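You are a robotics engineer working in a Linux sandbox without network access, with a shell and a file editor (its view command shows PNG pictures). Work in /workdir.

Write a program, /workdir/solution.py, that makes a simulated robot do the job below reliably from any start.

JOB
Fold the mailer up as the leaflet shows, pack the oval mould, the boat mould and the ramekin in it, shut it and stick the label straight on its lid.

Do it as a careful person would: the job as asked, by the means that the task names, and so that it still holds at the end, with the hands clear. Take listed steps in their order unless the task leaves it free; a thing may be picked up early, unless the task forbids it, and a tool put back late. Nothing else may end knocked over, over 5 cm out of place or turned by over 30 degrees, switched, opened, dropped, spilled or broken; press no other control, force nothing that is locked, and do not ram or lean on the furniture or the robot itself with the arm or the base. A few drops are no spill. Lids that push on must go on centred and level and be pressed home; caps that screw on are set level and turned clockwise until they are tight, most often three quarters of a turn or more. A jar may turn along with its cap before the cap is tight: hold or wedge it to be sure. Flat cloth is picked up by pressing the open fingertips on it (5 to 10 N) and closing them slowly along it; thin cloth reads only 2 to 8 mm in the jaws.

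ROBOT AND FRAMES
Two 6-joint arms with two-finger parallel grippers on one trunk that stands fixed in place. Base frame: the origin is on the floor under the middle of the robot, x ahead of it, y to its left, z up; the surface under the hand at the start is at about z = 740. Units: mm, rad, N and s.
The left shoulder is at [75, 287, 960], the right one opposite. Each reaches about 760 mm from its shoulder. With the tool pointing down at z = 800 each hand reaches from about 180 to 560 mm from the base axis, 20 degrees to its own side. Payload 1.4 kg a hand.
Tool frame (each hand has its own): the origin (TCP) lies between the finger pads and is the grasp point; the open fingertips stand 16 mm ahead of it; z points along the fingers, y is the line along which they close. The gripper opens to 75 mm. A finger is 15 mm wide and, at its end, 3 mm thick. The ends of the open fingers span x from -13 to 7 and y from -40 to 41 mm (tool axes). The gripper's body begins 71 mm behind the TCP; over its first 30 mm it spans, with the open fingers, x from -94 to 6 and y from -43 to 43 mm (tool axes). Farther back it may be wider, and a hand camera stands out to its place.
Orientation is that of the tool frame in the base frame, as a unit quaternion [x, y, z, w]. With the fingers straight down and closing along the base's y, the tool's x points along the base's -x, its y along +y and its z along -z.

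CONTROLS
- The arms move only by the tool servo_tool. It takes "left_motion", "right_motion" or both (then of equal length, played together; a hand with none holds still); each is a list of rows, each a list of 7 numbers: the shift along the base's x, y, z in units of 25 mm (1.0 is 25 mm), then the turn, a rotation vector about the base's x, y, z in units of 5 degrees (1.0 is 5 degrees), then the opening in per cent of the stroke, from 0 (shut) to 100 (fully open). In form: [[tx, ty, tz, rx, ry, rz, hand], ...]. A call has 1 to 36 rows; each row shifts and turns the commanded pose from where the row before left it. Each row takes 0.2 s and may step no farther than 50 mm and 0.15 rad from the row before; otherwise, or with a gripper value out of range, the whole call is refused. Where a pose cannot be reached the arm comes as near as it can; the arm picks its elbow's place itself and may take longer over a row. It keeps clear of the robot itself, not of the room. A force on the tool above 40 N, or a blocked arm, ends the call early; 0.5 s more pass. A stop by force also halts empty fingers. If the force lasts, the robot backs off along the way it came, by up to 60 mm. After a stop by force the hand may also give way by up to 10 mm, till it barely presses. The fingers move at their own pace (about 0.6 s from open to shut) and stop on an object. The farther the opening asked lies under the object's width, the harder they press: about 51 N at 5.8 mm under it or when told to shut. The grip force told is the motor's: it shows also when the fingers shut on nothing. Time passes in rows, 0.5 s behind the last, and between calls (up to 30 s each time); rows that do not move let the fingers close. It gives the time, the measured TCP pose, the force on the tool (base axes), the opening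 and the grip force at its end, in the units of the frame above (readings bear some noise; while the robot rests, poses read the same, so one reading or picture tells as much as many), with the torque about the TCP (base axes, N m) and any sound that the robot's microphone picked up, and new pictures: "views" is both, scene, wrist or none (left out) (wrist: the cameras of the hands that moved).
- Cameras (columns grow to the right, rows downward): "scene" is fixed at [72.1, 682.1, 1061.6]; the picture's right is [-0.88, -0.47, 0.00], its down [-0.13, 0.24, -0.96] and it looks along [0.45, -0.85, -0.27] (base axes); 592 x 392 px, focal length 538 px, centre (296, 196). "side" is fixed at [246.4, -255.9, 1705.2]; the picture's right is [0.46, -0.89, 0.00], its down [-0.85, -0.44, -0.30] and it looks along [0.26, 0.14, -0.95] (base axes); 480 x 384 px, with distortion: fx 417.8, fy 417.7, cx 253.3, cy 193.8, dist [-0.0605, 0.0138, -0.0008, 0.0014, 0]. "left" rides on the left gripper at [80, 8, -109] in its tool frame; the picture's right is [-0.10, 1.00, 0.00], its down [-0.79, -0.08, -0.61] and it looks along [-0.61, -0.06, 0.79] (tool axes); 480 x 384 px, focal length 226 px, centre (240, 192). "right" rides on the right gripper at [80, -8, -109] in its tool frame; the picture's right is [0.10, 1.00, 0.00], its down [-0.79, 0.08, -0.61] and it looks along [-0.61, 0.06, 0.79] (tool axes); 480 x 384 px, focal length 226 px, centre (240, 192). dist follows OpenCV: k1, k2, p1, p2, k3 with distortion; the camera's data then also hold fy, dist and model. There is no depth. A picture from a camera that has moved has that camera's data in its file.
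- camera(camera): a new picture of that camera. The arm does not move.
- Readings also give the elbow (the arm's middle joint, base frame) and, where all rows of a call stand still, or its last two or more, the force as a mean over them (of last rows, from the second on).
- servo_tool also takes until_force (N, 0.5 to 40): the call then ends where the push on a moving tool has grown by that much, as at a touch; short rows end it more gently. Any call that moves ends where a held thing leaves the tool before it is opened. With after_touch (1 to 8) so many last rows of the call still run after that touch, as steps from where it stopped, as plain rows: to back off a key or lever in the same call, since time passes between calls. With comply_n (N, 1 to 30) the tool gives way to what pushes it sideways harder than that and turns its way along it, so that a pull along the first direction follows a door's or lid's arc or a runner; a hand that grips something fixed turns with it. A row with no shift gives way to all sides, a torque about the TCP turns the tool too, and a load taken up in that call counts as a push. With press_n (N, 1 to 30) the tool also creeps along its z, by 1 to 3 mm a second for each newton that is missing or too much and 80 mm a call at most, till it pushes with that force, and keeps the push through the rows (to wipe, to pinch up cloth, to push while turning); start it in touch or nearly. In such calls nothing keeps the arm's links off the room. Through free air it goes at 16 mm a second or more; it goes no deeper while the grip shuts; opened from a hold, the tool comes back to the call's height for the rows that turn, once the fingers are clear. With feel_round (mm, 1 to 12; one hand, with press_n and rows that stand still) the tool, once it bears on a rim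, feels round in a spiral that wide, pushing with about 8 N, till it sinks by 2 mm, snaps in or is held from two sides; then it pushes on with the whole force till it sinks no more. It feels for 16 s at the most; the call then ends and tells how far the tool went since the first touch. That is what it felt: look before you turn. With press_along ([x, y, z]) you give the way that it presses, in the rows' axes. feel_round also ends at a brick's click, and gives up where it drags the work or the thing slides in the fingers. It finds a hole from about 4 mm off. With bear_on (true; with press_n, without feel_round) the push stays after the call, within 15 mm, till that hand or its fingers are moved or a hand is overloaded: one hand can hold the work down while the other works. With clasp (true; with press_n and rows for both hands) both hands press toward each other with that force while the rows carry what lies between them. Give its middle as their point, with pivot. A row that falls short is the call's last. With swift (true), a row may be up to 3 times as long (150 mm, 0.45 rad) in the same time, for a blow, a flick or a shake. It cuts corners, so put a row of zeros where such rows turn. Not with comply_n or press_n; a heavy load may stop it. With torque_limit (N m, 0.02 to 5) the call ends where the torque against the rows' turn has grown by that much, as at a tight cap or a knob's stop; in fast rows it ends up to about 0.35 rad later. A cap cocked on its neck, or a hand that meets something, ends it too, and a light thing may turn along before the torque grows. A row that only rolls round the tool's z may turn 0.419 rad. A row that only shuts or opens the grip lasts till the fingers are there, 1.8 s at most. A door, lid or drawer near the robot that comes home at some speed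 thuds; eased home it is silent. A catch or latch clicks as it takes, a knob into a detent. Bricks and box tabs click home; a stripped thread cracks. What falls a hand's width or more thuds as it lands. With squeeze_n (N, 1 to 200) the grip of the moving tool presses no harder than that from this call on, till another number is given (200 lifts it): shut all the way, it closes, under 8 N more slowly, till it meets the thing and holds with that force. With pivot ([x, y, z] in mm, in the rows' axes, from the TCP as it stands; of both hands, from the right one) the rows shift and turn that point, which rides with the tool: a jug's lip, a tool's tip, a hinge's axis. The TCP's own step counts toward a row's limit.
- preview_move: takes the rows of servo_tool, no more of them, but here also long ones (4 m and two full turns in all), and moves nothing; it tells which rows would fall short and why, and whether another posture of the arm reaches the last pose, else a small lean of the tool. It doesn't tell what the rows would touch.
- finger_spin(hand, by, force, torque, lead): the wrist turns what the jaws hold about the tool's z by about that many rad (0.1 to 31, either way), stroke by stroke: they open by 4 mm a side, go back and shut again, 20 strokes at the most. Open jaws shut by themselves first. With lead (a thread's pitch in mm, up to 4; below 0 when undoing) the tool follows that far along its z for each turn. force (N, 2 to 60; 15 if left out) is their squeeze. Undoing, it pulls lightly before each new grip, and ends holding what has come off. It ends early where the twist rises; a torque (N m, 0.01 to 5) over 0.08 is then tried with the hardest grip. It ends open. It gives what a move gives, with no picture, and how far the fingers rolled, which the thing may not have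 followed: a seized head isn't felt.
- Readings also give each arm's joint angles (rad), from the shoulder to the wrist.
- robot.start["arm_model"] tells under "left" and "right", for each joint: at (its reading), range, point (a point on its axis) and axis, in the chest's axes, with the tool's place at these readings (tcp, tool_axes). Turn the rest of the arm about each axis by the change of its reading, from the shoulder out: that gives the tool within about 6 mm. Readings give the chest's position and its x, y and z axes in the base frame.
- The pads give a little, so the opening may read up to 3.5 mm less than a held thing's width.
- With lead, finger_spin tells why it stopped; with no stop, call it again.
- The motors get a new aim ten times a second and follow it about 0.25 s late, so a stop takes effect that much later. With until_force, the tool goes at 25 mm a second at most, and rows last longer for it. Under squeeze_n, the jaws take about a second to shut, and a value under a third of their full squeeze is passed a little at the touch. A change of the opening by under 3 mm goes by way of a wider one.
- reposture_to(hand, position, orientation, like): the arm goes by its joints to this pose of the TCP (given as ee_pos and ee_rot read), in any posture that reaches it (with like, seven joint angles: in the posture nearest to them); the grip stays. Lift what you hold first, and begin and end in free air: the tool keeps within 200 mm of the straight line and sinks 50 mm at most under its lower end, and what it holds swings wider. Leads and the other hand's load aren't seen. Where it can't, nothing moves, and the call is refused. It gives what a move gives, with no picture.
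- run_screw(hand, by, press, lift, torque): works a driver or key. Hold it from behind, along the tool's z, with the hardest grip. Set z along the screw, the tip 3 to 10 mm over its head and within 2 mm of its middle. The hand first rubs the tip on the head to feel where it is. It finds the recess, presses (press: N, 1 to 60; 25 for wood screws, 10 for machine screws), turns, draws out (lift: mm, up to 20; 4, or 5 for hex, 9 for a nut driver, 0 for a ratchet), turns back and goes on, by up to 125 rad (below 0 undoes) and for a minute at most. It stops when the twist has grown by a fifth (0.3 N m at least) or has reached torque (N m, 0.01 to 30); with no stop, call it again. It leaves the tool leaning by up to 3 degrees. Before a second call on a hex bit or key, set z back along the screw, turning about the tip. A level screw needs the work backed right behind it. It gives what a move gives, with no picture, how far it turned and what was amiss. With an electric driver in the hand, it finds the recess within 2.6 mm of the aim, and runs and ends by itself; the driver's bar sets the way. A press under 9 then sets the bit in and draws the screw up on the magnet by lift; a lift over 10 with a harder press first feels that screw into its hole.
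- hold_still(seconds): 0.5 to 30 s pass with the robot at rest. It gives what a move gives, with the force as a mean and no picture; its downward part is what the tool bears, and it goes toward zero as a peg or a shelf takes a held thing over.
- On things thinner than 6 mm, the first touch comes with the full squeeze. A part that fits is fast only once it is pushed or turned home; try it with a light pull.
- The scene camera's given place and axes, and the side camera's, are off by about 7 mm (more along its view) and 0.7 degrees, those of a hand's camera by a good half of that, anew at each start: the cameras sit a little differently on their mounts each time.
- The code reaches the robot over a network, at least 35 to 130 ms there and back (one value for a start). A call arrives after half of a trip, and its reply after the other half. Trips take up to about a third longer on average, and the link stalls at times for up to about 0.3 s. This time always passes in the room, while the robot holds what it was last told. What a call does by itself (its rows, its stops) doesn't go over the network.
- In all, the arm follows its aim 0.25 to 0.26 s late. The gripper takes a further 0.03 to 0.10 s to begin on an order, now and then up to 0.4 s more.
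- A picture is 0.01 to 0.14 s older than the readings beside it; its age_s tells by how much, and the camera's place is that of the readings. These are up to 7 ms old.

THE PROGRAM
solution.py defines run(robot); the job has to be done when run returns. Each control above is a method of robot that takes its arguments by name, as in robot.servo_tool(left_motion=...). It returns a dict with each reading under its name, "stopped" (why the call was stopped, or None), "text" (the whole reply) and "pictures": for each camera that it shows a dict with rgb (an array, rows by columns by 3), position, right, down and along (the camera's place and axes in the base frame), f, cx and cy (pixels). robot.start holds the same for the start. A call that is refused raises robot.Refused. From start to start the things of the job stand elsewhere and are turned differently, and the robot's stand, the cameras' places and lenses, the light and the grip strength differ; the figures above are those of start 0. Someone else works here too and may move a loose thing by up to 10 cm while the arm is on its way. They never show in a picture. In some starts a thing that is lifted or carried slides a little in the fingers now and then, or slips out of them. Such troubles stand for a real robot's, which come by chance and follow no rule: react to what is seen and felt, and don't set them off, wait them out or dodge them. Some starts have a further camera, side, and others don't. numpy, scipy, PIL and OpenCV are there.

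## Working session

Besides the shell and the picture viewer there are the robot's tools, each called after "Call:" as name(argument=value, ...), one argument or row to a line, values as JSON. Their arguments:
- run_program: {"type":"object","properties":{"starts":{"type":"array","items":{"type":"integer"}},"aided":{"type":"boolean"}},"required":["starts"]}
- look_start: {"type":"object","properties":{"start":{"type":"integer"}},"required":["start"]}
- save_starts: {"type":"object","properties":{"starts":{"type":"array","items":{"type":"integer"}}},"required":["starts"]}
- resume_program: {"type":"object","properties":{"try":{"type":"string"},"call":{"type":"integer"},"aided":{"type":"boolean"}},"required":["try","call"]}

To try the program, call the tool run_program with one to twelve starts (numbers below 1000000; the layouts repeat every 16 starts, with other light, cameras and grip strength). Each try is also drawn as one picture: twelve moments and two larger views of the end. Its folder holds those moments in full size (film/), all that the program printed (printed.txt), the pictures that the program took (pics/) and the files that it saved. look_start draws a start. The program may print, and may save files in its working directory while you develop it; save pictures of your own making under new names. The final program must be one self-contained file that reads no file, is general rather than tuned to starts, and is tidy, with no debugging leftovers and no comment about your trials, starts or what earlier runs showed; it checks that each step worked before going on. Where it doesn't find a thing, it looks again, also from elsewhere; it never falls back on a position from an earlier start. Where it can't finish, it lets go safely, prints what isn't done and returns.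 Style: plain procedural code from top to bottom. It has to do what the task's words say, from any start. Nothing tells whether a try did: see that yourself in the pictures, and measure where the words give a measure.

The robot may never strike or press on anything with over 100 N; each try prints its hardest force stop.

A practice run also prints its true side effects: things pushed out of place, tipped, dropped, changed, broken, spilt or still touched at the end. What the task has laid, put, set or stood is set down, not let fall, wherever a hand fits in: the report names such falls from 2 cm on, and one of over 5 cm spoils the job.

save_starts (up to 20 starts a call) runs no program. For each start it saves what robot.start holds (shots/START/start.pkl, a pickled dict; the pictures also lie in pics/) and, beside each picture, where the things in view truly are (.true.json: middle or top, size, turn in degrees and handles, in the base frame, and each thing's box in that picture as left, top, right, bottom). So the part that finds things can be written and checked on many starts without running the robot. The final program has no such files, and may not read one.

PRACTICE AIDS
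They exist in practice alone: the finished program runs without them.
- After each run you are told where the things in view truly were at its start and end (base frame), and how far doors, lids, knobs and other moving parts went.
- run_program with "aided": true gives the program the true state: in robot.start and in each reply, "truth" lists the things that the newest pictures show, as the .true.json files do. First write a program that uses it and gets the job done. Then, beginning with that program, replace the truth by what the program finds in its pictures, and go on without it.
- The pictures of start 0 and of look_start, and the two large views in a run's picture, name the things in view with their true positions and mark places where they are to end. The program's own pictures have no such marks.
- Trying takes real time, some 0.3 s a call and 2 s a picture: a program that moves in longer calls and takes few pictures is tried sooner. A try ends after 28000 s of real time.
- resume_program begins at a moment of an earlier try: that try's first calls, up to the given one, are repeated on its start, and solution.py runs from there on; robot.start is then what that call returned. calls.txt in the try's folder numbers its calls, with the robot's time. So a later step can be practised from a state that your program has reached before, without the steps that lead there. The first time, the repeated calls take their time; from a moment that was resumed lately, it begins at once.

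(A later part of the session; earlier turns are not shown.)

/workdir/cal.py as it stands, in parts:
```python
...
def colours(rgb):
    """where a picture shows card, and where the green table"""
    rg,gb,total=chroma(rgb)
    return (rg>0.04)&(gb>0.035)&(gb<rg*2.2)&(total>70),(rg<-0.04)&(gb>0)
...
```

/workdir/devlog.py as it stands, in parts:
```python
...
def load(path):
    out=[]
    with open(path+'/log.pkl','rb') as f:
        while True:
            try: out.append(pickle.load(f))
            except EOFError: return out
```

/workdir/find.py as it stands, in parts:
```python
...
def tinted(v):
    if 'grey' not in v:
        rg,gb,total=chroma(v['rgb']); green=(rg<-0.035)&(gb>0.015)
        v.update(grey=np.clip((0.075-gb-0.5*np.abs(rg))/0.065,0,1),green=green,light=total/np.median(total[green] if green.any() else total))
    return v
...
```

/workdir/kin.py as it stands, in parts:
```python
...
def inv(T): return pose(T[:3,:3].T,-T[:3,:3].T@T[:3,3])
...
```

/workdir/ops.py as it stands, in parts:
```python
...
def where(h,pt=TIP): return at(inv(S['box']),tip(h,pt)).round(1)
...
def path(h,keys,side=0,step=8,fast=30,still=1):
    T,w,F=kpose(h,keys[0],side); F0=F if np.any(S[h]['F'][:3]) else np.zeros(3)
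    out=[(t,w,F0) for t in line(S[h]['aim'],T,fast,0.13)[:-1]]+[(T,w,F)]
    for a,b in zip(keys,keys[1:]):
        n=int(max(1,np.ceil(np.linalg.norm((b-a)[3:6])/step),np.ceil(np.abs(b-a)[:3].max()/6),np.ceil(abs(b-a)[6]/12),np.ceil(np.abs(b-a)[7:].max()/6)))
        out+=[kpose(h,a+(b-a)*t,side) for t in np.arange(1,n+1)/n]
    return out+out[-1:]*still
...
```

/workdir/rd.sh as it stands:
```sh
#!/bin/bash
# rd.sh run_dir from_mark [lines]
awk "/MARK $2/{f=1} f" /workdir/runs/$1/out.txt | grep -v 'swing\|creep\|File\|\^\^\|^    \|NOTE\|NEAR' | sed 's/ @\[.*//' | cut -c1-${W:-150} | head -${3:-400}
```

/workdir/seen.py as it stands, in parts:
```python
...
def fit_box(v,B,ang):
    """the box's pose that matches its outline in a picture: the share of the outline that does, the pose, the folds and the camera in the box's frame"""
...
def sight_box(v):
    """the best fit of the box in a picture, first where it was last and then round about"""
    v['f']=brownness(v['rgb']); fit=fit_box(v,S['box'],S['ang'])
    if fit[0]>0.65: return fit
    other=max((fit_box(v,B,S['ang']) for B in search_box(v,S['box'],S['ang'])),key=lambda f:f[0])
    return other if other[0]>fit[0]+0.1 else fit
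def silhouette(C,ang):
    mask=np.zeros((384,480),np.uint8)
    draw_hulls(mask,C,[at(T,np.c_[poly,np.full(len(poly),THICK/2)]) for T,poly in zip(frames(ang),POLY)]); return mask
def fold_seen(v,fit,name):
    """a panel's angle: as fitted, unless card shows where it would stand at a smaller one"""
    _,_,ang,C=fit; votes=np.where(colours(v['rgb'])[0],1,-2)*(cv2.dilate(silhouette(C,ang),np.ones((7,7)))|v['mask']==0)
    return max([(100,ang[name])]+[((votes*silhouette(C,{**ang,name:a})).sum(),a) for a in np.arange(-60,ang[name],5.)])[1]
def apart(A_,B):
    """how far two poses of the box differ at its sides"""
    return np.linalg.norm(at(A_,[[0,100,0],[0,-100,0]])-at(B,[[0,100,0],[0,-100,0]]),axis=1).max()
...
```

```bash
cd /workdir && W=170 ./rd.sh 106_start63 straight 30; echo; W=170 ./rd.sh 106_start65 straight 30; echo;  W=170 ./rd.sh 106_start61 _fold_wings 70
```

```text
117 MARK straight
128 up [-94.5  27.9  62.6] front=6.2 back=19.1 lid=0.4 back=19 front=6
132 touch [-108.    26.9    3.1] front=1.2 back=1.2 lid=0.4 back=1 front=1
133 on [-84.9  27.   75.5] front=5.9 back=26.6 lid=0.4 back=27 front=6
134 pinch [ -5.1  24.2 123.3] 2.7 front=8.4 back=63.1 lid=0.5 back=63 front=8
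136 down [-58.   19.5  37.6] front=65.5 back=6.7 lid~0.5 back=7 front=66
137 MARK pre
137 MARK _prefold
141 obs right 0.54 moved [-10.6  -2.1] 0.5 err [-0.1 -0.2] -0.5  front=68 back=0
149 more 116 r 42 N 4.5 [-8.7, 5.2, 3.3] back=3 front=116
150 more 121 r 44 N 4.5 [-8.6, 3.9, 4.0] front=122
151 more 127 r 44 N 4.5 [-7.9, 3.2, 2.0] front=128
152 more 133 r 44 N 4.5 [-7.1, 2.7, 5.1] front=135
153 more 137 r 44 N 4.5 [-9.5, 3.3, 6.9] Lfear=-6 Rfear=-6 front=138
154 more 138 r 45 N 4.5 [-8.8, 2.8, 8.3] Lfear=-10 Rfear=-10
155 more 140 r 45 N 7.5 [-10.0, 3.4, 11.2] Lfear=-14 Rfear=-14 front=142
156 more 141 r 45 N 10.5 [-11.5, 3.5, 14.4] Lfear=-19 Rfear=-19 front=144
157 more 143 r 44 N 13.5 [-11.4, 2.5, 15.2] Lfear=-28 Rfear=-28 front=147
158 more 145 r 44 N 16.5 [-13.2, 3.4, 17.5] Lfear=-39 Rfear=-39 front=150
159 more 152 r 44 N 19.5 [-8.6, 0.5, 15.1] Lfear=-73 Rfear=-73 front=160
160 more 154 r 44 N 19.5 [-10.7, 2.5, 21.1] Lfear=-77 Rfear=-77
161 more 153 r 43 N 22.5 [-10.7, 2.1, 25.3] front=161
162 more 153 r 42 N 24 [-12.2, 1.7, 26.8] Lfear=-79 Rfear=-79
163 more 153 r 43 N 24 [-9.7, -0.6, 18.1] 
164 more 152 r 44 N 24 [-10.5, -0.5, 15.4] 
165 off Lfear=-44 Rfear=-44 front=81
169 obs left 0.48 moved [-0.4  0.9] -1.1 err [-1.5  0.7] -0.6  front=76 fearL=-42 fearR=-37
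174 MARK front
175 by [220.6  81.2  42.7] lid=-4
177 lid [-58.9  43.4 124. ] 

62 MARK straight
78 up [-90.1  28.8  63.8] front=5.7 back=23.3 lid=0.4 back=23 front=6
84 touch [-102.1   27.7   -3.1] front=1.2 back=3.8 lid=0.4 back=4 front=1
85 on [-70.   25.2  78.1] front=5.5 back=34.2 lid=0.5 back=34 front=6
86 pinch [ -6.9  24.6 122.8] 2.5 front=9.7 back=61.8 lid=0.5 back=62 front=10
88 down [-57.3  20.5  38.4] front=65.0 back~58.2 lid~0.5 front=65
89 MARK pre
89 MARK _prefold
93 obs right 0.83 moved [ 1.  -1.7] -0.5 err [ 0.8 -0.1] -0.4  front=68 back=23
101 more 115 r 44 N 4.5 [-8.7, 2.0, 3.5] back=26 front=116
102 more 124 r 47 N 4.5 [-8.8, 3.0, 2.0] front=125
103 more 133 r 47 N 4.5 [-8.4, 4.0, 3.7] front=135
104 more 137 r 48 N 4.5 [-8.5, 3.4, 7.8] Lfear=-9 Rfear=-9 front=139
105 more 140 r 48 N 4.5 [-9.5, 3.3, 9.6] Lfear=-14 Rfear=-14 front=142
106 more 141 r 48 N 4.5 [-8.1, 3.6, 9.2] Lfear=-17 Rfear=-17
107 more 143 r 49 N 7.5 [-8.1, 3.7, 11.8] Lfear=-22 Rfear=-22 front=145
108 more 145 r 48 N 10.5 [-10.3, 3.3, 14.7] Lfear=-31 Rfear=-31 front=148
109 more 151 r 49 N 13.5 [-7.2, 2.7, 13.8] Lfear=-61 Rfear=-61 front=156
110 more 156 r 47 N 13.5 [-8.0, 3.2, 18.0] Lfear=-76 Rfear=-76 front=160
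111 more 156 r 49 N 13.5 [-10.2, 2.9, 19.4] Lfear=-78 Rfear=-78
112 more 155 r 49 N 16.5 [-8.6, 2.4, 22.2] 
113 more 155 r 47 N 19.5 [-6.1, -0.9, 15.6] 
114 more 155 r 48 N 22.5 [-6.1, -1.3, 16.7] 
115 more 154 r 48 N 24 [-6.9, -1.7, 18.5] 
116 more 154 r 49 N 24 [-6.4, -1.5, 16.8] 
117 more 154 r 49 N 24 [-7.6, -1.0, 17.5] 
118 off Lfear=-45 Rfear=-45 front=82
122 obs left 0.84 moved [1.4 4.2] -2.7 err [-1.   2.2] -0.1  front=81 fearL=-46 fearR=-43
126 MARK front
127 by [223.2  79.7  45.2] 

586 MARK _fold_wings
590 obs left 0.63 moved [-1.   8.3] 1.2 err [-0.6  2.5] -0.4  outerR~79 topR~79
593 felt [-0.8 84.4 51.7] lid=-0
594 closed [-0.4 84.  63.5] 8.2 
595 strip [-1.4 85.4 60. ] 8.7 
596 strip [-4.7 85.7 55.5] [0.2, 3.1, 24.7] Linner=85 Ltop=94
600 obs right 0.58 moved [-0.3 -1.1] 0.3 err [-1.9 -2.7] -0.1 
601 MARK strip
606 pinch [ 51.5  27.4 168.8] 2.0 flap=-2.9 lid=0.7 back~91.3 Lwing=93.6 Rwing=92.0 flap=-3
607 (-15, 55) [ 66.4  29.7 164. ] 2.0 flap=47.8 lid=-4.4 back~91.3 Lwing=93.6 Rwing=92.0 flap=48 lid=-4
608 (-35, 114) [ 94.7  27.6 148.6] 2.0 flap=108.0 lid=-23.7 back~91.3 Lwing=93.6 Rwing=92.0 flap=108 lid=-24
609 back [ 57.   29.4 163.8] 2.0 flap=57.7 lid=0.0 back~91.3 Lwing=93.6 Rwing=92.0 flap=58 lid=0
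610 off [  7.3  52.6 208.5] 30.3 flap=57.2 lid~0.0 back=85.0 Lwing=93.6 Rwing=92.0 back=85
615 obs right 0.6 moved [ 0.4 -1.2] 0.4 err [-2.6 -3.8] -0.6  flap=57 topL~80
616 MARK flap
620 at [ 93.8 -12.  136.3] [ 18.8 -12.  136.3] 75.0 flap=57.2 lid=-5.8 back~85.1 [-3.9 86.3 55.8] lid=-6
621 on [ 47.7  -9.5 131. ] [-26.8  -9.6 139.4] 75.0 flap=57.1 lid=4.5 back~85.1 [-3.9 86.3 55.8] lid=4
622 tip [ 21.4 -12.  137.4] [ 28.3  -9.6 128.2] N 1.5 lag 2.6 lid=19
623 tip [ -2.8 -12.  123.3] [ -2.6 -13.6 124.5] N 1.8 lag 0.9 lid=40
623 1.867139924358014 [ -2.6 -13.6 124.5] [-74.1 -12.8 147.3] 75.0 flap=57.0 lid=40.3 back~85.1 [-3.9 86.3 55.8] 
624 (array([ -2.8, -12. , 123.3]), array([0., 0., 0.])) [ -8.7 -12.3 123.6] [-54. -12. 139.] 47.8 flap=56.8 lid=44.1 back~85.1 [-3.9 86.3 55.8] lid=44
625 (array([ -2.8, -12. , 123.3]), array([ 0.5,  0. , -0.1])) [ -6.7 -11.8 121.3] [-52.1 -11.4 136.4] 47.8 flap=56.7 lid=44.5 back~85.1 [-3.9 86.3 55.8] 
626 (array([ -2.8, -12. , 123.3]), array([0.8, 0. , 0.2])) [ -6.4 -12.1 120.9] [-51.8 -12.  136.1] 47.9 flap=56.7 lid=44.1 back~85.1 [-3.9 86.3 55.8] 
627 (array([ -2.8, -12. , 123.3]), array([1.1, 0. , 0.5])) [ -1.4 -13.  118.7] [-49.  -12.8 123.4] 47.9 flap=62.9 lid=42.5 back~85.1 [-3.9 86.3 55.8] flap=63 lid=42
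628 (array([ -2.8, -12. , 123.3]), array([0.8, 0. , 1.3])) [ -1.4 -13.  121.7] [-49.1 -12.8 126.6] 47.9 flap=61.9 lid=40.5 back~85.1 [-3.9 86.3 55.8] lid=40
629 (array([ -2.1, -12. , 120.3]), array([0.7, 0. , 1.6])) [ -0.9 -12.9 119.8] [-47.7 -13.2 116.3] 46.9 flap=77.1 lid=41.6 back~85.1 [-3.9 86.3 55.8] flap=77
630 (array([ -2.1, -12. , 116.3]), array([0.7, 0. , 1.6])) [ -1.3 -18.1 119.4] [-43.3 -17.9 107.8] 43.6 flap=91.8 lid=42.5 back~85.1 [-3.9 86.3 55.8] flap=92 lid=42
631 (array([ -1.8, -12. , 110.5]), array([0.8, 0. , 1.2])) [ -2.3 -16.8 113.2] [-39.3 -16.6  97.7] 40.1 flap=103.9 lid=46.1 back~85.1 [-4.2 86.3 55.1] flap=104 lid=46
632 (array([ -2.8, -12. , 104.6]), array([1.1, 0. , 0.7])) [ -3.6 -15.8 107.7] [-30.1 -15.8  92.1] 30.8 flap=124.5 lid=51.0 back~85.1 [-4.2 86.2 55.2] flap=124 lid=51
633 (array([ -7.9, -12. ,  97.5]), array([1.6, 0. , 0.2])) [ -4.5 -15.6 104.8] [-34.4 -16.   82.1] 37.6 flap=120.3 lid=52.9 back~85.1 [-4.2 86.3 55.2] flap=120 lid=53
634 (array([ -7.9, -12. ,  97.5]), array([ 1.7,  0. , -0.4])) [ -5.3 -15.3 103.8] [-35.4 -15.5  80.9] 37.8 flap=119.3 lid=53.8 back~85.1 [-4.2 86.3 55.2] 
635 (array([ -7.9, -12. ,  97.5]), array([ 1.8,  0. , -1. ])) [ -6.4 -16.2 103. ] [-36.4 -16.2  80.1] 37.8 flap=119.2 lid=54.0 back~85.1 [-4.2 86.3 55.2] 
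636 (array([-13.8, -12. ,  89.1]), array([ 2.1,  0. , -1.6])) [-11.9 -13.1  91.7] [-39.  -13.3  65.3] 37.8 flap=118.0 lid=65.0 back~85.1 [-4.2 86.2 55.3] flap=118 lid=65
637 [-12.7 -12.   83.3] [-28.7  -8.6  70.9] [-72.7  -7.6  62. ] 44.9 flap=94.4 lid=83.4 back~85.1 [-4.2 86.2 55.3] flap=94 lid=83
638 [-15.2 -12.   75.1] [-34.4  -5.1  62.8] [-83.2  -5.   73.2] 49.9 flap=90.2 lid=89.0 back~85.1 [-4.3 85.9 55.5] flap=90 lid=89
639 [-19.  -12.   56.8] [-33.7  -4.4  57.2] [-80.6  -5.2  73.5] 49.7 flap=88.1 lid=91.4 back~85.1 [-3.8 86.1 55.3] flap=88 lid=91
640 left [-11.7 128.7 168.2] [-54.9 129.1 161. ] 43.8 flap=88.2 lid=91.3 back=91.3 [-4.3 85.9 55.5] back=91
641 STOP stopped in row 6 (left hand): the held thing left the tool; the commanded pose is now the 
647 obs right 0.59 moved [-0.9 -1.3] -0.0 err [-2.5 -4.1] -0.7  lid=87 flap=90 wingL=91 wingR=90 back=86
648 MARK shut
648 MARK _shut_lid
655 refit [-4.3  1.9  3.8] -0.8085210131463761
668 taken [  10.  -344.2  140. ] yaw 21 39 [856.0, 904.0] tip [ -12.  -350.9  157.6] [-25.1 190.  120.2] [400.  17.]
670 MARK label
674 obs left 0.55 moved [-0.4  5.8] -0.1 err [-2.9  1.7] -0.8 
682 over [  1.6 -21.   97. ] yaw 1 40 [812.0, 861.0] tip [-19.5 -16.8 116.9] [ 39.1 129.5 138.3] [400.  17.]
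685 trim [ 4.4 -2.5] 0.81557334348188
687 laid [ -2.4 -22.   66. ] yaw 0 5 [798.0, 814.0] tip [-30.9 -15.4  71.3] [ 38.5  37.4 167.6] [400.  17.]
695 out [ -5.4 -21.9  59. ] yaw 1 1 [797.0, 801.0] tip [-57.2 -18.7  66.5] [ 28.  -23.5  60.2] [400.  17.]
705 end [ -4.4 -21.9  59. ] yaw 1 3 [797.0, 801.0] tip [ -75.6 -250.1  193.8] [ 40.8  38.4 172.9] [400.  17.]
706 label [-0.1 -2.4] 0.7962757027465376
706 MARK _stick_label
706 REPORT The mailer is folded, packed, shut and labelled.
708 MARK end
708 END real 1831 cpu 135 sim 1321.9
```

```bash
cd /workdir && cat > t40.py <<'EOF'
import sys,glob,pickle
from seen import *
import collections
rows=[]
for d in sorted(glob.glob('runs/10[346]_*')):
    out=[]
    for f in sorted(glob.glob(d+'/obs*.pkl')):
        o=pickle.load(open(f,'rb')); a=o['a0']
        if a.get('back',0)<80 or a.get('topL') or 'ang' not in o or not (a.get('fearL',0)>0): continue
        v=o['v']; fit=fit_box(v,o['B0'],a)
        out.append(f"{f[-7:-4]}{v['h'][0]} {fit[0]:.2f} b {fold_seen(v,fit,'back'):.0f}/{o['ang'].get('back',-1):.0f} l {fit[2]['lid']:.0f}/{o['ang'].get('lid',-1):.0f}")
    print(d[5:],' | '.join(out))
EOF
time python3 t40.py
```

```text
103_start32 326l 0.66 b 86/90 l -0/-4 | 336l 0.67 b 87/89 l -1/-4
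103_start33 271l 0.64 b 90/89 l 0/1 | 281l 0.65 b 89/89 l 1/1
103_start34 
103_start35 330l 0.64 b 87/88 l 0/1 | 340l 0.68 b 88/88 l -0/1
103_start36 345l 0.71 b 88/90 l 0/-2 | 355l 0.75 b 89/90 l -0/-2
103_start37 293l 0.62 b 88/88 l -0/0 | 303l 0.66 b 88/88 l -0/0
103_start38 267l 0.64 b 88/90 l -0/-2 | 277l 0.69 b 88/90 l -1/-2
103_start39 292l 0.68 b 87/91 l 1/-4 | 302l 0.73 b 88/91 l -0/-4
103_start40 371l 0.61 b 89/92 l 0/-4 | 381l 0.66 b 87/89 l -1/-4
103_start41 309l 0.69 b 87/91 l 0/-3 | 319l 0.71 b 88/90 l 0/-3
103_start42 241l 0.70 b 88/89 l 1/1 | 251l 0.68 b 89/89 l 0/1
103_start43 236l 0.74 b 89/90 l 1/1 | 246l 0.69 b 89/89 l 1/1
104_start44 351l 0.69 b 87/90 l 0/-3 | 361l 0.67 b 88/90 l -0/-3
104_start45 246l 0.65 b 88/91 l -0/-4 | 256l 0.66 b 88/91 l -1/-4
104_start46 275l 0.60 b 87/90 l 1/-1 | 285l 0.64 b 88/89 l 0/-1
104_start47 310l 0.67 b 88/90 l -0/-3 | 320l 0.70 b 89/90 l -1/-3
104_start48 270l 0.61 b 87/90 l -0/-3 | 280l 0.66 b 87/90 l -0/-3
104_start49 246l 0.66 b 87/88 l 2/1 | 256l 0.63 b 88/88 l 0/1
104_start50 236l 0.70 b 89/91 l -1/-4 | 246l 0.68 b 88/91 l -0/-4
104_start51 303l 0.63 b 89/90 l -0/-0 | 313l 0.66 b 89/90 l -1/-0
104_start52 299l 0.67 b 88/91 l 1/-3 | 309l 0.69 b 89/91 l 0/-4
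104_start53 269l 0.63 b 87/90 l -0/-3 | 279l 0.66 b 88/90 l -1/-3
104_start54 247l 0.73 b 88/91 l 0/-3 | 257l 0.73 b 88/90 l -0/-3
104_start55 291l 0.71 b 87/91 l 0/-4 | 301l 0.70 b 88/91 l 0/-4
106_start56 258l 0.69 b 88/91 l -1/-4 | 268l 0.66 b 88/91 l -1/-4
106_start61 250l 0.64 b 90/90 l -1/-1 | 260l 0.66 b 89/90 l -0/-1
106_start63 
106_start65 251l 0.72 b 86/88 l 0/1 | 261l 0.69 b 88/87 l -0/1
106_start67 308l 0.63 b 87/89 l 0/-1 | 318l 0.69 b 88/89 l -1/-1
real	0m13.892s
user	0m11.292s
sys	0m1.593s
```

```bash
cd /workdir && for d in runs/10[346]_*; do echo -n "$(basename $d) "; grep -h ' obs ' $d/out.txt | grep -v 'top\|front=' | grep -o '[bf]ear[LR]=[0-9-]*' | tr '\n' ' '; echo -n ' | '; grep -h ' off ' $d/out.txt | grep -o '[LR][bf]ear=[0-9]\+' | tr '\n' ' '; echo; done; grep -h 'ear 165' runs/10[346]_*/out.txt | sed 's/@.*//' | cut -c1-110 | head -60
```

```text
103_start32 bearL=-35 bearR=-39 bearR=88 bearL=88 fearR=87 fearL=87  | Rbear=121 Lbear=93 Rfear=87 Lfear=87 
103_start33 bearL=-35 bearR=-34 bearR=87 bearL=88 fearR=87 fearL=87  | Rbear=90 Lbear=87 Rfear=85 Lfear=88 
103_start34  | 
103_start35 bearL=-35 bearR=-28 bearR=88 bearL=87 fearR=87 fearL=87  | Rbear=93 Lbear=90 Rfear=88 Lfear=87 
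103_start36 bearL=-35 bearR=-39 bearR=88 bearL=88 fearR=87 fearL=87  | Rbear=90 Lbear=92 Rfear=86 Lfear=87 
103_start37 bearL=-35 bearR=-33 bearR=88 bearL=88 fearR=87 fearL=87  | Rbear=91 Lbear=91 Rfear=86 Lfear=88 
103_start38 bearL=-35 bearR=-37 bearR=88 bearL=88 fearR=87 fearL=87  | Rbear=122 Lbear=93 Rfear=87 Lfear=87 
103_start39 bearL=-35 bearR=-39 bearR=89 bearL=87 fearR=87 fearL=87  | Rbear=117 Lbear=93 Rfear=87 Lfear=87 
103_start40 bearL=-35 bearR=-42 bearL=-35 bearR=-45 bearL=-35 bearR=-46 bearL=-35 bearR=-46 bearR=88 bearL=88 fearR=87 fearL=87  | Lbear=105 Rfear=86 Lfear=87 
103_start41 bearL=-35 bearR=-38 bearR=89 bearL=88 fearR=87 fearL=87  | Rbear=114 Lbear=93 Rfear=87 Lfear=87 
103_start42 bearL=-35 bearR=-39 bearR=88 bearL=88 fearR=87 fearL=87  | Rbear=91 Lbear=90 Rfear=87 Lfear=87 
103_start43 bearL=-35 bearR=-38 bearR=88 bearL=88 fearR=87 fearL=87  | Rbear=91 Lbear=90 Rfear=86 Lfear=87 
104_start44 bearR=88 bearL=89 fearR=87 fearL=87  | Rbear=102 Lbear=93 Rfear=87 Lfear=86 
104_start45 bearR=88 bearL=89 fearR=87 fearL=87  | Rbear=111 Lbear=93 Rfear=87 Lfear=87 
104_start46 bearR=88 bearL=88 fearR=87 fearL=87  | Rbear=89 Lbear=93 Rfear=86 Lfear=87 
104_start47 bearR=88 bearL=88 fearR=87 fearL=87  | Rbear=126 Lbear=93 Rfear=87 Lfear=87 
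104_start48 bearR=88 bearL=87 fearR=87 fearL=87  | Rbear=122 Lbear=93 Rfear=87 Lfear=87 
104_start49 bearR=88 bearL=88 fearR=87 fearL=87  | Rbear=92 Lbear=91 Rfear=87 Lfear=87 
104_start50 bearR=88 bearL=89 fearR=87 fearL=87  | Rbear=129 Lbear=93 Rfear=87 Lfear=87 
104_start51 bearR=87 bearL=88 fearR=87 fearL=87  | Rbear=91 Lbear=90 Rfear=88 Lfear=87 
104_start52 bearR=89 bearL=88 fearR=87 fearL=87  | Rbear=106 Lbear=93 Rfear=87 Lfear=88 
104_start53 bearR=88 bearL=89 fearR=87 fearL=87  | Rbear=124 Lbear=93 Rfear=86 Lfear=87 
104_start54 bearR=88 bearL=88 fearR=87 fearL=87  | Rbear=130 Lbear=93 Rbear=91 Rfear=87 Lfear=86 
104_start55 bearR=89 bearL=89 fearR=87 fearL=87  | Rbear=118 Lbear=93 Rbear=91 Rfear=87 Lfear=87 
106_start56 bearR=89 bearL=89 fearR=87 fearL=87  | Rbear=143 Lbear=93 Rbear=91 Rfear=86 Lfear=87 
106_start61 bearR=88 bearL=89 fearR=87 fearL=87  | Rbear=90 Lbear=92 Rfear=87 Lfear=87 
106_start63  | 
106_start65 bearR=88 bearL=88 fearR=87 fearL=87  | Rbear=91 Lbear=91 Rfear=87 Lfear=87 
106_start67 bearR=88 bearL=88 fearR=87 fearL=87  | Rbear=91 Lbear=93 Rfear=88 Lfear=87 
250 ear 165 [39.3 53.5 24.9] [43.8 55.5 28.6] Rbear=172 
276 ear 165 [39.3 53.5 24.9] [42.6 54.4 28.7] Lbear=172 
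185 ear 165 [39.3 53.5 24.9] [42.9 56.3 20.1] Rbear=172 
210 ear 165 [39.3 53.5 24.9] [43.9 57.7 23.6] Lbear=166 
254 ear 165 [39.3 53.5 24.9] [46.  63.9 22.3] Rbear=172 
279 ear 165 [39.3 53.5 24.9] [43.3 56.5 28.3] Lbear=172 
264 ear 165 [39.3 53.5 24.9] [43.6 48.8 23.3] Rbear=172 
290 ear 165 [39.3 53.5 24.9] [43.3 54.4 27.8] Lbear=172 
195 ear 165 [39.3 53.5 24.9] [46.  54.5 22.1] Rbear=172 
234 ear 165 [39.3 53.5 24.9] [44.  56.  25.2] Lbear=172 back=92 
188 ear 165 [39.3 53.5 24.9] [44.7 60.  27. ] Rbear=172 lid=-1 
214 ear 165 [39.3 53.5 24.9] [42.3 57.2 24.8] Lbear=172 
215 ear 165 [39.3 53.5 24.9] [42.9 57.  28.1] Rbear=172 
243 ear 165 [39.3 53.5 24.9] [42.7 59.4 28.5] Lbear=172 
297 ear 165 [39.3 53.5 24.9] [45.3 69.  21.5] Rbear=131 
321 ear 165 [39.3 53.5 24.9] [43.1 54.2 30.4] Lbear=172 
231 ear 165 [39.3 53.5 24.9] [44.3 59.9 27.8] Rbear=172 front=85 
263 ear 165 [39.3 53.5 24.9] [43.8 57.  29.4] Lbear=172 
170 ear 165 [39.3 53.5 24.9] [41.9 56.3 25.7] Rbear=172 
195 ear 165 [39.3 53.5 24.9] [42.9 57.2 27.5] Lbear=172 
165 ear 165 [39.3 53.5 24.9] [41.2 58.8 25.2] Rbear=172 
189 ear 165 [39.3 53.5 24.9] [44.1 55.6 28.5] Lbear=172 
272 ear 165 [39.3 53.5 24.9] [41.9 56.5 27.5] Rbear=172 
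300 ear 165 [39.3 53.5 24.9] [43.9 59.  25.5] Lbear=172 
165 ear 165 [39.3 53.5 24.9] [41.5 56.7 26.9] Rbear=172 
191 ear 165 [39.3 53.5 24.9] [44.6 56.4 28.1] Lbear=172 
201 ear 165 [39.3 53.5 24.9] [41.6 57.5 25.5] Rbear=170 
225 ear 165 [39.3 53.5 24.9] [46.  56.8 27.7] Lbear=172 
225 ear 165 [39.3 53.5 24.9] [42.5 57.7 26.9] Rbear=171 
262 ear 165 [39.3 53.5 24.9] [43.6 62.9 25.2] Lbear=172 
199 ear 165 [39.3 53.5 24.9] [44.1 56.6 27.8] Rbear=172 
224 ear 165 [39.3 53.5 24.9] [44.3 58.  28.9] Lbear=172 
171 ear 165 [39.3 53.5 24.9] [42.9 59.7 23.5] Rbear=172 
197 ear 165 [39.3 53.5 24.9] [42.6 55.1 28.3] Lbear=172 
167 ear 165 [39.3 53.5 24.9] [43.6 58.  24.8] Rbear=172 front=84 
191 ear 165 [39.3 53.5 24.9] [41.7 56.1 27.1] Lbear=172 
230 ear 165 [39.3 53.5 24.9] [44.6 61.9 28. ] Rbear=172 
254 ear 165 [39.3 53.5 24.9] [43.8 55.9 31.5] Lbear=172 
218 ear 165 [39.3 53.5 24.9] [41.6 52.4 22.2] Rbear=172 
244 ear 165 [39.3 53.5 24.9] [43.1 60.1 27.1] Lbear=172 
188 ear 165 [39.3 53.5 24.9] [45.  57.2 28.1] Rbear=172 back=93 
220 ear 165 [39.3 53.5 24.9] [43.3 56.7 30. ] Lbear=172 
177 ear 165 [39.3 53.5 24.9] [45.  59.6 29.4] Rbear=172 
201 ear 165 [39.3 53.5 24.9] [43.7 57.6 27.6] Lbear=172 
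217 ear 165 [39.3 53.5 24.9] [42.6 57.9 28.7] Rbear=172 
242 ear 165 [39.3 53.5 24.9] [44.5 56.5 28.4] Lbear=172 
185 ear 165 [39.3 53.5 24.9] [45.7 58.3 28.9] Rbear=172 back=94 
209 ear 165 [39.3 53.5 24.9] [42.8 56.1 29.7] Lbear=172 
170 ear 165 [39.3 53.5 24.9] [44.3 57.8 28.6] Rbear=172 
195 ear 165 [39.3 53.5 24.9] [43.3 59.6 30.5] Lbear=172 
175 ear 165 [39.3 53.5 24.9] [44.9 58.9 30.6] Rbear=172 back=91 
199 ear 165 [39.3 53.5 24.9] [42.  57.2 28.9] Lbear=172 
231 ear 165 [39.3 53.5 24.9] [45.1 58.6 30.5] Rbear=172 back=92 
255 ear 165 [39.3 53.5 24.9] [44.2 56.9 29.2] Lbear=172 
```

```bash
cd /workdir && grep -B1 -A1 'STOP.*force' runs/10[346]_*/out.txt | sed 's/@.*//;s/runs.//;s/.out.txt//' | cut -c1-170
```

```text
103_start33-92 obs right 0.78 moved [ 1.4 -4.6] -0.6 err [ 0.5 -0.6] 0.5  front=68 back=24
103_start33:98 STOP stopped in row 1 (right hand): the force on the tool passed its limit at 40 N (the reading
103_start33-102 more 120 r 47 N 3.0 [-8.5, 3.6, 3.7] back=26 front=118 
--
103_start35-154 up [-95.   28.1  62.6] front=6.1 back=19.3 lid=0.4 back=19 front=6 
103_start35:161 STOP stopped in row 4 (left hand): the force on the tool passed its limit at 40 N (the readings
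103_start35-163 touch [-102.6   24.9    3.9] front=1.2 back=4.5 lid=0.4 back=4 front=1 
--
103_start36-189 more 141 r 46 N 7.5 [-10.2, 3.9, 11.2] Lfear=-13 Rfear=-13 front=141 
103_start36:190 STOP stopped in row 3 (right hand): the force on the tool passed its limit at 40 N (the reading
103_start36-191 more 140 r 47 N 10.5 [-0.9, 0.9, 4.7] Lfear=-17 Rfear=-17 
--
103_start37-125 more 141 r 45 N 4.5 [-9.6, 3.5, 9.1] Lfear=-14 Rfear=-14 front=141 
103_start37:126 STOP stopped in row 2 (right hand): the force on the tool passed its limit at 40 N (the reading
103_start37-127 more 140 r 48 N 7.5 [-2.2, 0.8, 4.5] Lfear=-16 Rfear=-16 
--
103_start40-105 swing right [0, 0, 0] 38 [97, 53]
103_start40:115 STOP stopped in row 4 (left hand): the force on the tool passed its limit at 40 N (the readings
103_start40-118 up [-91.7  28.7  65. ] front=6.1 back=20.7 lid=0.4 back=21 front=6 
--
104_start49-625 (array([ -2.8, -12. , 123.3]), array([1.3, 0. , 0.2])) [ -4.2 -12.2 122.8] [-50.2 -11.9 137.7] 48.3 flap=57.8 lid=39.7 back~84.7 [-10.8  91.5  53.9] lid=4
104_start49:626 STOP stopped in row 1 (left hand): the force on the tool passed its limit at 40 N (the readings
104_start49-627 (array([ -2.8, -12. , 123.3]), array([1.4, 0. , 0.3])) [ -2.3 -12.4 123.1] [-48.3 -12.2 137.8] 48.3 flap=57.8 lid=37.8 back~84.7 [-23.9 119.2   4.4] lid=3
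--
104_start51-645 (array([ -2.8, -12. , 104.6]), array([2.4, 0. , 1.1])) [ -3.5 -10.2 104.9] [-36.2 -10.6  87. ] 37.2 flap=119.0 lid=54.5 back~83.6 [-2.8 94.4 54. ] flap=11
104_start51:646 STOP stopped in row 4 (left hand): the force on the tool passed its limit at 40 N (the readings
104_start51-647 (array([ -7.9, -12. ,  97.5]), array([2.4, 0. , 1.1])) [ -3.6 -10.5 103. ] [-33.2 -11.2  80.3] 37.3 flap=124.0 lid=55.6 back~83.6 [-14.5 120.5   6.9] flap
--
104_start52-146 more 138 r 46 N 4.5 [-10.5, 4.7, 8.3] Lfear=-9 Rfear=-9 front=139 
104_start52:147 STOP stopped in row 3 (right hand): the force on the tool passed its limit at 40 N (the reading
104_start52-148 more 140 r 46 N 4.5 [-1.3, 1.3, 3.6] Lfear=-12 Rfear=-12 
```

```bash
cd /workdir && cat > t41.py <<'EOF'
import sys,glob,pickle
from seen import *
H=[(90,90),(70,85),(52,55),(52,88),(35,57),(18,57),(0,57)]
for d in sorted(glob.glob(sys.argv[1])):
    for f in sorted(glob.glob(d+'/obs*.pkl')):
        o=pickle.load(open(f,'rb')); a=o['a0']
        if not a.get('lid') or 'ang' not in o: continue
        v=o['v']; fits=[fit_box(v,o['B0'],{**a,'lid':l,'flap':fl}) for l,fl in H]; b=max(fits,key=lambda f:f[0])
        print(d[5:],f[-7:-4],v['h'][0],'true',round(o['ang']['lid']),round(o['ang']['flap']),' '.join(f'{x[0]:.2f}' for x in fits),'best',round(b[2]['lid']),round(b[2]['flap']),'seen90',round(fold_seen(v,fits[0],'lid')),'err',round(apart(b[1],o['B'])),'moved',round(apart(o['B0'],o['B'])))
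EOF
time python3 t41.py 'runs/10[0-6]_*'
```

```text
104_start44 720 r true 89 90 0.61 0.59 0.55 0.55 0.51 0.58 0.60 best 88 90 seen90 88 err 2 moved 6
104_start44 747 l true 89 90 0.57 0.59 0.53 0.55 0.50 0.54 0.56 best 85 80 seen90 89 err 4 moved 2
104_start45 641 r true 91 88 0.57 0.58 0.53 0.53 0.49 0.55 0.57 best 84 82 seen90 87 err 5 moved 3
104_start45 664 l true 91 88 0.55 0.58 0.51 0.54 0.43 0.47 0.51 best 85 82 seen90 88 err 6 moved 4
104_start46 661 r true 91 88 0.55 0.60 0.51 0.53 0.49 0.53 0.58 best 85 79 seen90 87 err 5 moved 3
104_start46 687 l true 91 88 0.58 0.55 0.52 0.53 0.42 0.54 0.53 best 89 90 seen90 89 err 3 moved 4
104_start47 664 r true 91 88 0.54 0.52 0.57 0.58 0.52 0.59 0.57 best 15 58 seen90 83 err 5 moved 5
104_start47 686 l true 91 88 0.55 0.58 0.53 0.56 0.44 0.54 0.55 best 85 81 seen90 89 err 4 moved 4
104_start48 616 r true 90 89 0.61 0.49 0.55 0.56 0.52 0.58 0.59 best 88 90 seen90 88 err 6 moved 8
104_start48 640 l true 90 89 0.57 0.59 0.55 0.57 0.46 0.52 0.55 best 85 79 seen90 90 err 5 moved 6
104_start49 645 r true 51 44 0.29 0.39 0.37 0.37 0.30 0.28 0.26 best 69 85 seen90 45 err 29 moved 40
104_start49 651 l true 51 44 0.47 0.64 0.61 0.62 0.42 0.41 0.38 best 59 76 seen90 60 err 6 moved 3
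104_start49 663 r true 50 44 0.54 0.66 0.65 0.65 0.63 0.56 0.50 best 61 85 seen90 60 err 2 moved 6
104_start49 701 r true 53 44 0.46 0.60 0.58 0.63 0.42 0.44 0.44 best 60 86 seen90 70 err 5 moved 39
104_start49 707 l true 53 44 0.44 0.59 0.67 0.62 0.38 0.38 0.36 best 55 56 seen90 60 err 6 moved 2
104_start49 721 l true 52 44 0.46 0.65 0.66 0.66 0.45 0.44 0.42 best 55 50 seen90 60 err 7 moved 7
104_start49 736 l true 51 44 0.47 0.64 0.60 0.64 0.44 0.42 0.43 best 57 81 seen90 60 err 5 moved 8
104_start49 749 r true 51 44 0.53 0.58 0.60 0.60 0.58 0.52 0.45 best 58 83 seen90 92 err 4 moved 8
104_start50 611 r true 90 90 0.56 0.58 0.53 0.55 0.52 0.55 0.57 best 86 81 seen90 89 err 4 moved 4
104_start50 634 l true 90 90 0.55 0.56 0.52 0.54 0.43 0.51 0.55 best 85 82 seen90 87 err 7 moved 3
104_start51 662 r true 91 88 0.54 0.47 0.42 0.42 0.47 0.51 0.60 best -1 57 seen90 83 err 3 moved 11
104_start51 681 l true 91 88 0.60 0.56 0.53 0.54 0.44 0.49 0.52 best 89 90 seen90 89 err 4 moved 4
104_start52 636 r true 91 88 0.54 0.41 0.37 0.41 0.35 0.39 0.44 best 70 101 seen90 70 err 21 moved 31
104_start52 641 l true 91 88 0.60 0.59 0.51 0.52 0.49 0.55 0.53 best 87 90 seen90 87 err 3 moved 21
104_start52 651 r true 91 88 0.57 0.60 0.63 0.62 0.62 0.46 0.54 best 60 55 seen90 87 err 3 moved 6
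104_start52 687 r true 91 88 0.58 0.50 0.57 0.58 0.48 0.52 0.57 best 61 90 seen90 89 err 3 moved 5
104_start52 715 l true 91 88 0.55 0.58 0.50 0.50 0.43 0.43 0.53 best 84 82 seen90 88 err 5 moved 3
104_start53 601 r true 86 92 0.59 0.50 0.52 0.54 0.52 0.54 0.57 best 87 84 seen90 87 err 5 moved 15
104_start53 626 l true 86 92 0.54 0.57 0.50 0.52 0.44 0.52 0.51 best 85 81 seen90 87 err 5 moved 5
104_start54 623 r true 91 88 0.61 0.55 0.60 0.62 0.54 0.58 0.60 best 60 92 seen90 89 err 4 moved 4
104_start54 646 l true 91 88 0.57 0.59 0.50 0.52 0.44 0.50 0.55 best 84 80 seen90 88 err 6 moved 4
104_start55 647 r true 91 88 0.59 0.56 0.58 0.59 0.50 0.52 0.56 best 57 88 seen90 88 err 3 moved 3
104_start55 667 l true 91 88 0.56 0.58 0.51 0.53 0.42 0.51 0.53 best 84 81 seen90 88 err 3 moved 3
106_start56 627 r true 91 88 0.59 0.48 0.57 0.59 0.52 0.57 0.57 best 59 91 seen90 88 err 4 moved 3
106_start56 655 l true 91 88 0.54 0.58 0.54 0.55 0.43 0.50 0.52 best 85 82 seen90 88 err 5 moved 5
106_start61 647 r true 91 88 0.59 0.60 0.55 0.57 0.50 0.54 0.55 best 85 83 seen90 87 err 6 moved 4
106_start61 674 l true 91 88 0.55 0.57 0.50 0.53 0.45 0.50 0.51 best 86 82 seen90 88 err 6 moved 6
106_start65 646 r true 90 90 0.59 0.58 0.58 0.60 0.53 0.54 0.55 best 61 89 seen90 90 err 4 moved 3
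106_start65 668 l true 90 90 0.60 0.59 0.51 0.53 0.47 0.55 0.58 best 89 90 seen90 89 err 4 moved 4
106_start67 655 r true 91 88 0.55 0.54 0.58 0.60 0.55 0.55 0.62 best -2 57 seen90 83 err 3 moved 3
106_start67 679 l true 91 88 0.55 0.58 0.53 0.54 0.45 0.51 0.54 best 85 81 seen90 88 err 3 moved 3
real	0m46.549s
user	0m45.815s
sys	0m0.751s
```

```bash
cd /workdir && cat > /tmp/v.py <<'EOF'
import sys,pickle,cv2,numpy as np
sys.path.insert(0,'/workdir')
from seen import *
ims=[]
for f in ['104_start49/obs749','104_start49/obs651','104_start49/obs663','104_start52/obs636','106_start67/obs655','106_start67/obs679']:
    o=pickle.load(open(f'runs/{f}.pkl','rb')); v=o['v']; im=v['rgb'].copy()
    s=silhouette(inv(o['B'])@v['C'],o['ang']); e=cv2.morphologyEx(s,cv2.MORPH_GRADIENT,np.ones((2,2)))>0; im[e]=(255,0,0); im[v['mask']>0]//=2; ims.append(im)
cv2.imwrite('pics/m40.png',np.vstack([np.hstack(ims[:3]),np.hstack(ims[3:])])[...,::-1])
EOF
python3 /tmp/v.py; grep -n "def match_edges" -A22 vis.py; grep -n "def colours" -A8 find.py vis.py
```

```text
(no output)
```

View /workdir/pics/m40.png

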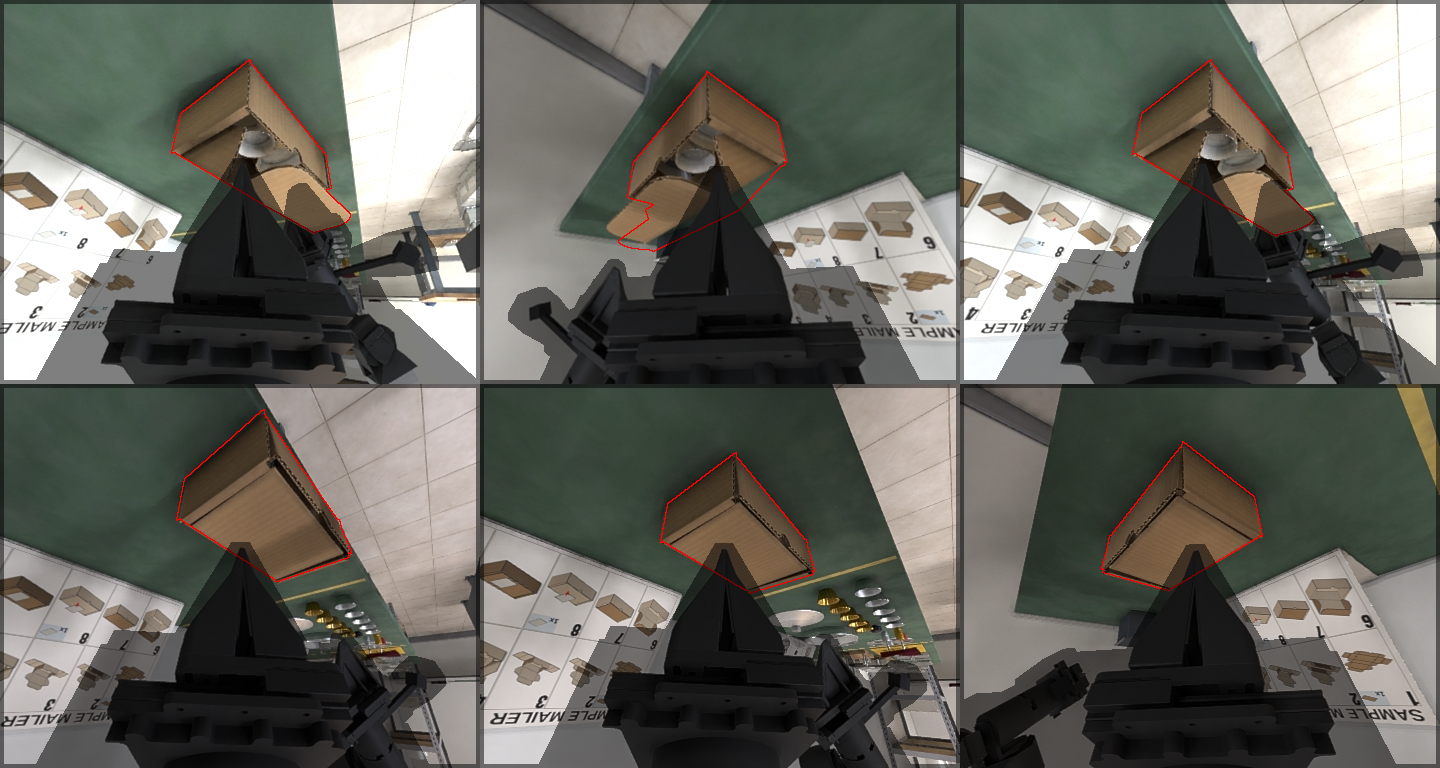

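```bash
cd /workdir && grep -n "def colours" -A8 find.py; grep -n "def tinted" -A4 find.py; cat > t42.py <<'EOF'
import sys,glob,pickle
from seen import *
for d in sorted(glob.glob(sys.argv[1])):
    for f in sorted(glob.glob(d+'/obs*.pkl')):
        o=pickle.load(open(f,'rb')); a=o['a0']
        if not a.get('lid') or 'ang' not in o: continue
        v=o['v']; S['box']=o['B0']; S['ang']={**a,'lid':90,'flap':90}; fit=sight_box(v); _,_,ang,C=fit
        card,grey=colours(v['rgb'])[:2]; votes=np.where(card,1,-1)*(v['mask']==0)
        sc=sorted([((votes*silhouette(C,{**ang,'lid':l,'flap':fl})).sum(),l,fl) for l in range(0,91,10) for fl in(45,65,90)])[::-1]
        inside=(cv2.erode(silhouette(C,ang),np.ones((7,7)))>0)&(v['mask']==0)
        print(d[5:],f[-7:-4],v['h'][0],'true',round(o['ang']['lid']),f'{fit[0]:.2f}','err',round(apart(fit[1],o['B'])),'area',sc[0][1:],sc[0][0]-[s[0] for s in sc if s[1:]==(90,90)][0],'noncard',round(100*(~card)[inside].mean(),1),'grey',round(100*tinted(v)['grey'][inside].mean(),1))
EOF
time python3 t42.py 'runs/10[0-6]_*'
```

```text
7:def tinted(v):
8-    if 'grey' not in v:
9-        rg,gb,total=chroma(v['rgb']); green=(rg<-0.035)&(gb>0.015)
10-        v.update(grey=np.clip((0.075-gb-0.5*np.abs(rg))/0.065,0,1),green=green,light=total/np.median(total[green] if green.any() else total))
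11-    return v
104_start44 720 r true 89 0.61 err 2 area (90, 90) 0 noncard 0.1 grey 0.0
104_start44 747 l true 89 0.57 err 3 area (90, 90) 0 noncard 0.0 grey 0.0
104_start45 641 r true 91 0.57 err 4 area (90, 90) 0 noncard 0.2 grey 0.0
104_start45 664 l true 91 0.55 err 4 area (90, 90) 0 noncard 0.3 grey 0.0
104_start46 661 r true 91 0.55 err 4 area (90, 90) 0 noncard 0.0 grey 0.0
104_start46 687 l true 91 0.58 err 3 area (90, 90) 0 noncard 0.0 grey 0.0
104_start47 664 r true 91 0.54 err 4 area (90, 90) 0 noncard 1.0 grey 0.0
104_start47 686 l true 91 0.55 err 3 area (90, 90) 0 noncard 0.0 grey 0.0
104_start48 616 r true 90 0.61 err 6 area (90, 90) 0 noncard 0.0 grey 0.0
104_start48 640 l true 90 0.57 err 5 area (90, 90) 0 noncard 0.0 grey 0.0
104_start49 645 r true 51 0.54 err 3 area (70, 45) 392 noncard 10.6 grey 6.3
104_start49 651 l true 51 0.60 err 3 area (60, 45) 1066 noncard 10.4 grey 7.5
104_start49 663 r true 50 0.54 err 2 area (60, 90) 221 noncard 14.2 grey 8.3
104_start49 701 r true 53 0.59 err 2 area (70, 45) 769 noncard 7.4 grey 4.6
104_start49 707 l true 53 0.56 err 2 area (70, 45) 1241 noncard 8.4 grey 5.9
104_start49 721 l true 52 0.63 err 1 area (60, 45) 1052 noncard 9.4 grey 6.4
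104_start49 736 l true 51 0.63 err 2 area (60, 45) 1269 noncard 9.8 grey 6.9
104_start49 749 r true 51 0.53 err 3 area (60, 45) 296 noncard 12.2 grey 6.9
104_start50 611 r true 90 0.56 err 3 area (90, 90) 0 noncard 0.1 grey 0.0
104_start50 634 l true 90 0.55 err 5 area (90, 90) 0 noncard 0.3 grey 0.0
104_start51 662 r true 91 0.54 err 4 area (90, 90) 0 noncard 1.7 grey 0.0
104_start51 681 l true 91 0.60 err 4 area (90, 90) 0 noncard 0.2 grey 0.0
104_start52 636 r true 91 0.54 err 21 area (90, 65) 1263 noncard 0.7 grey 0.0
104_start52 641 l true 91 0.60 err 3 area (90, 90) 0 noncard 1.6 grey 0.0
104_start52 651 r true 91 0.57 err 3 area (90, 90) 0 noncard 0.2 grey 0.0
104_start52 687 r true 91 0.58 err 3 area (90, 90) 0 noncard 0.2 grey 0.0
104_start52 715 l true 91 0.55 err 3 area (90, 90) 0 noncard 1.1 grey 0.0
104_start53 601 r true 86 0.59 err 5 area (90, 90) 0 noncard 0.8 grey 0.0
104_start53 626 l true 86 0.54 err 4 area (90, 90) 0 noncard 0.0 grey 0.0
104_start54 623 r true 91 0.61 err 4 area (90, 90) 0 noncard 0.0 grey 0.0
104_start54 646 l true 91 0.57 err 4 area (90, 90) 0 noncard 0.3 grey 0.0
104_start55 647 r true 91 0.59 err 3 area (90, 90) 0 noncard 0.5 grey 0.0
104_start55 667 l true 91 0.56 err 2 area (90, 90) 0 noncard 0.6 grey 0.0
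106_start56 627 r true 91 0.59 err 5 area (90, 90) 0 noncard 0.1 grey 0.0
106_start56 655 l true 91 0.54 err 4 area (90, 90) 0 noncard 0.0 grey 0.0
106_start61 647 r true 91 0.59 err 6 area (90, 90) 0 noncard 0.8 grey 0.0
106_start61 674 l true 91 0.55 err 5 area (90, 90) 0 noncard 0.0 grey 0.0
106_start65 646 r true 90 0.59 err 4 area (90, 90) 0 noncard 0.0 grey 0.0
106_start65 668 l true 90 0.60 err 4 area (90, 90) 0 noncard 0.0 grey 0.0
106_start67 655 r true 91 0.55 err 3 area (90, 90) 0 noncard 1.2 grey 0.1
106_start67 679 l true 91 0.55 err 2 area (90, 90) 0 noncard 0.1 grey 0.0
real	0m19.327s
user	0m18.462s
sys	0m0.968s
```

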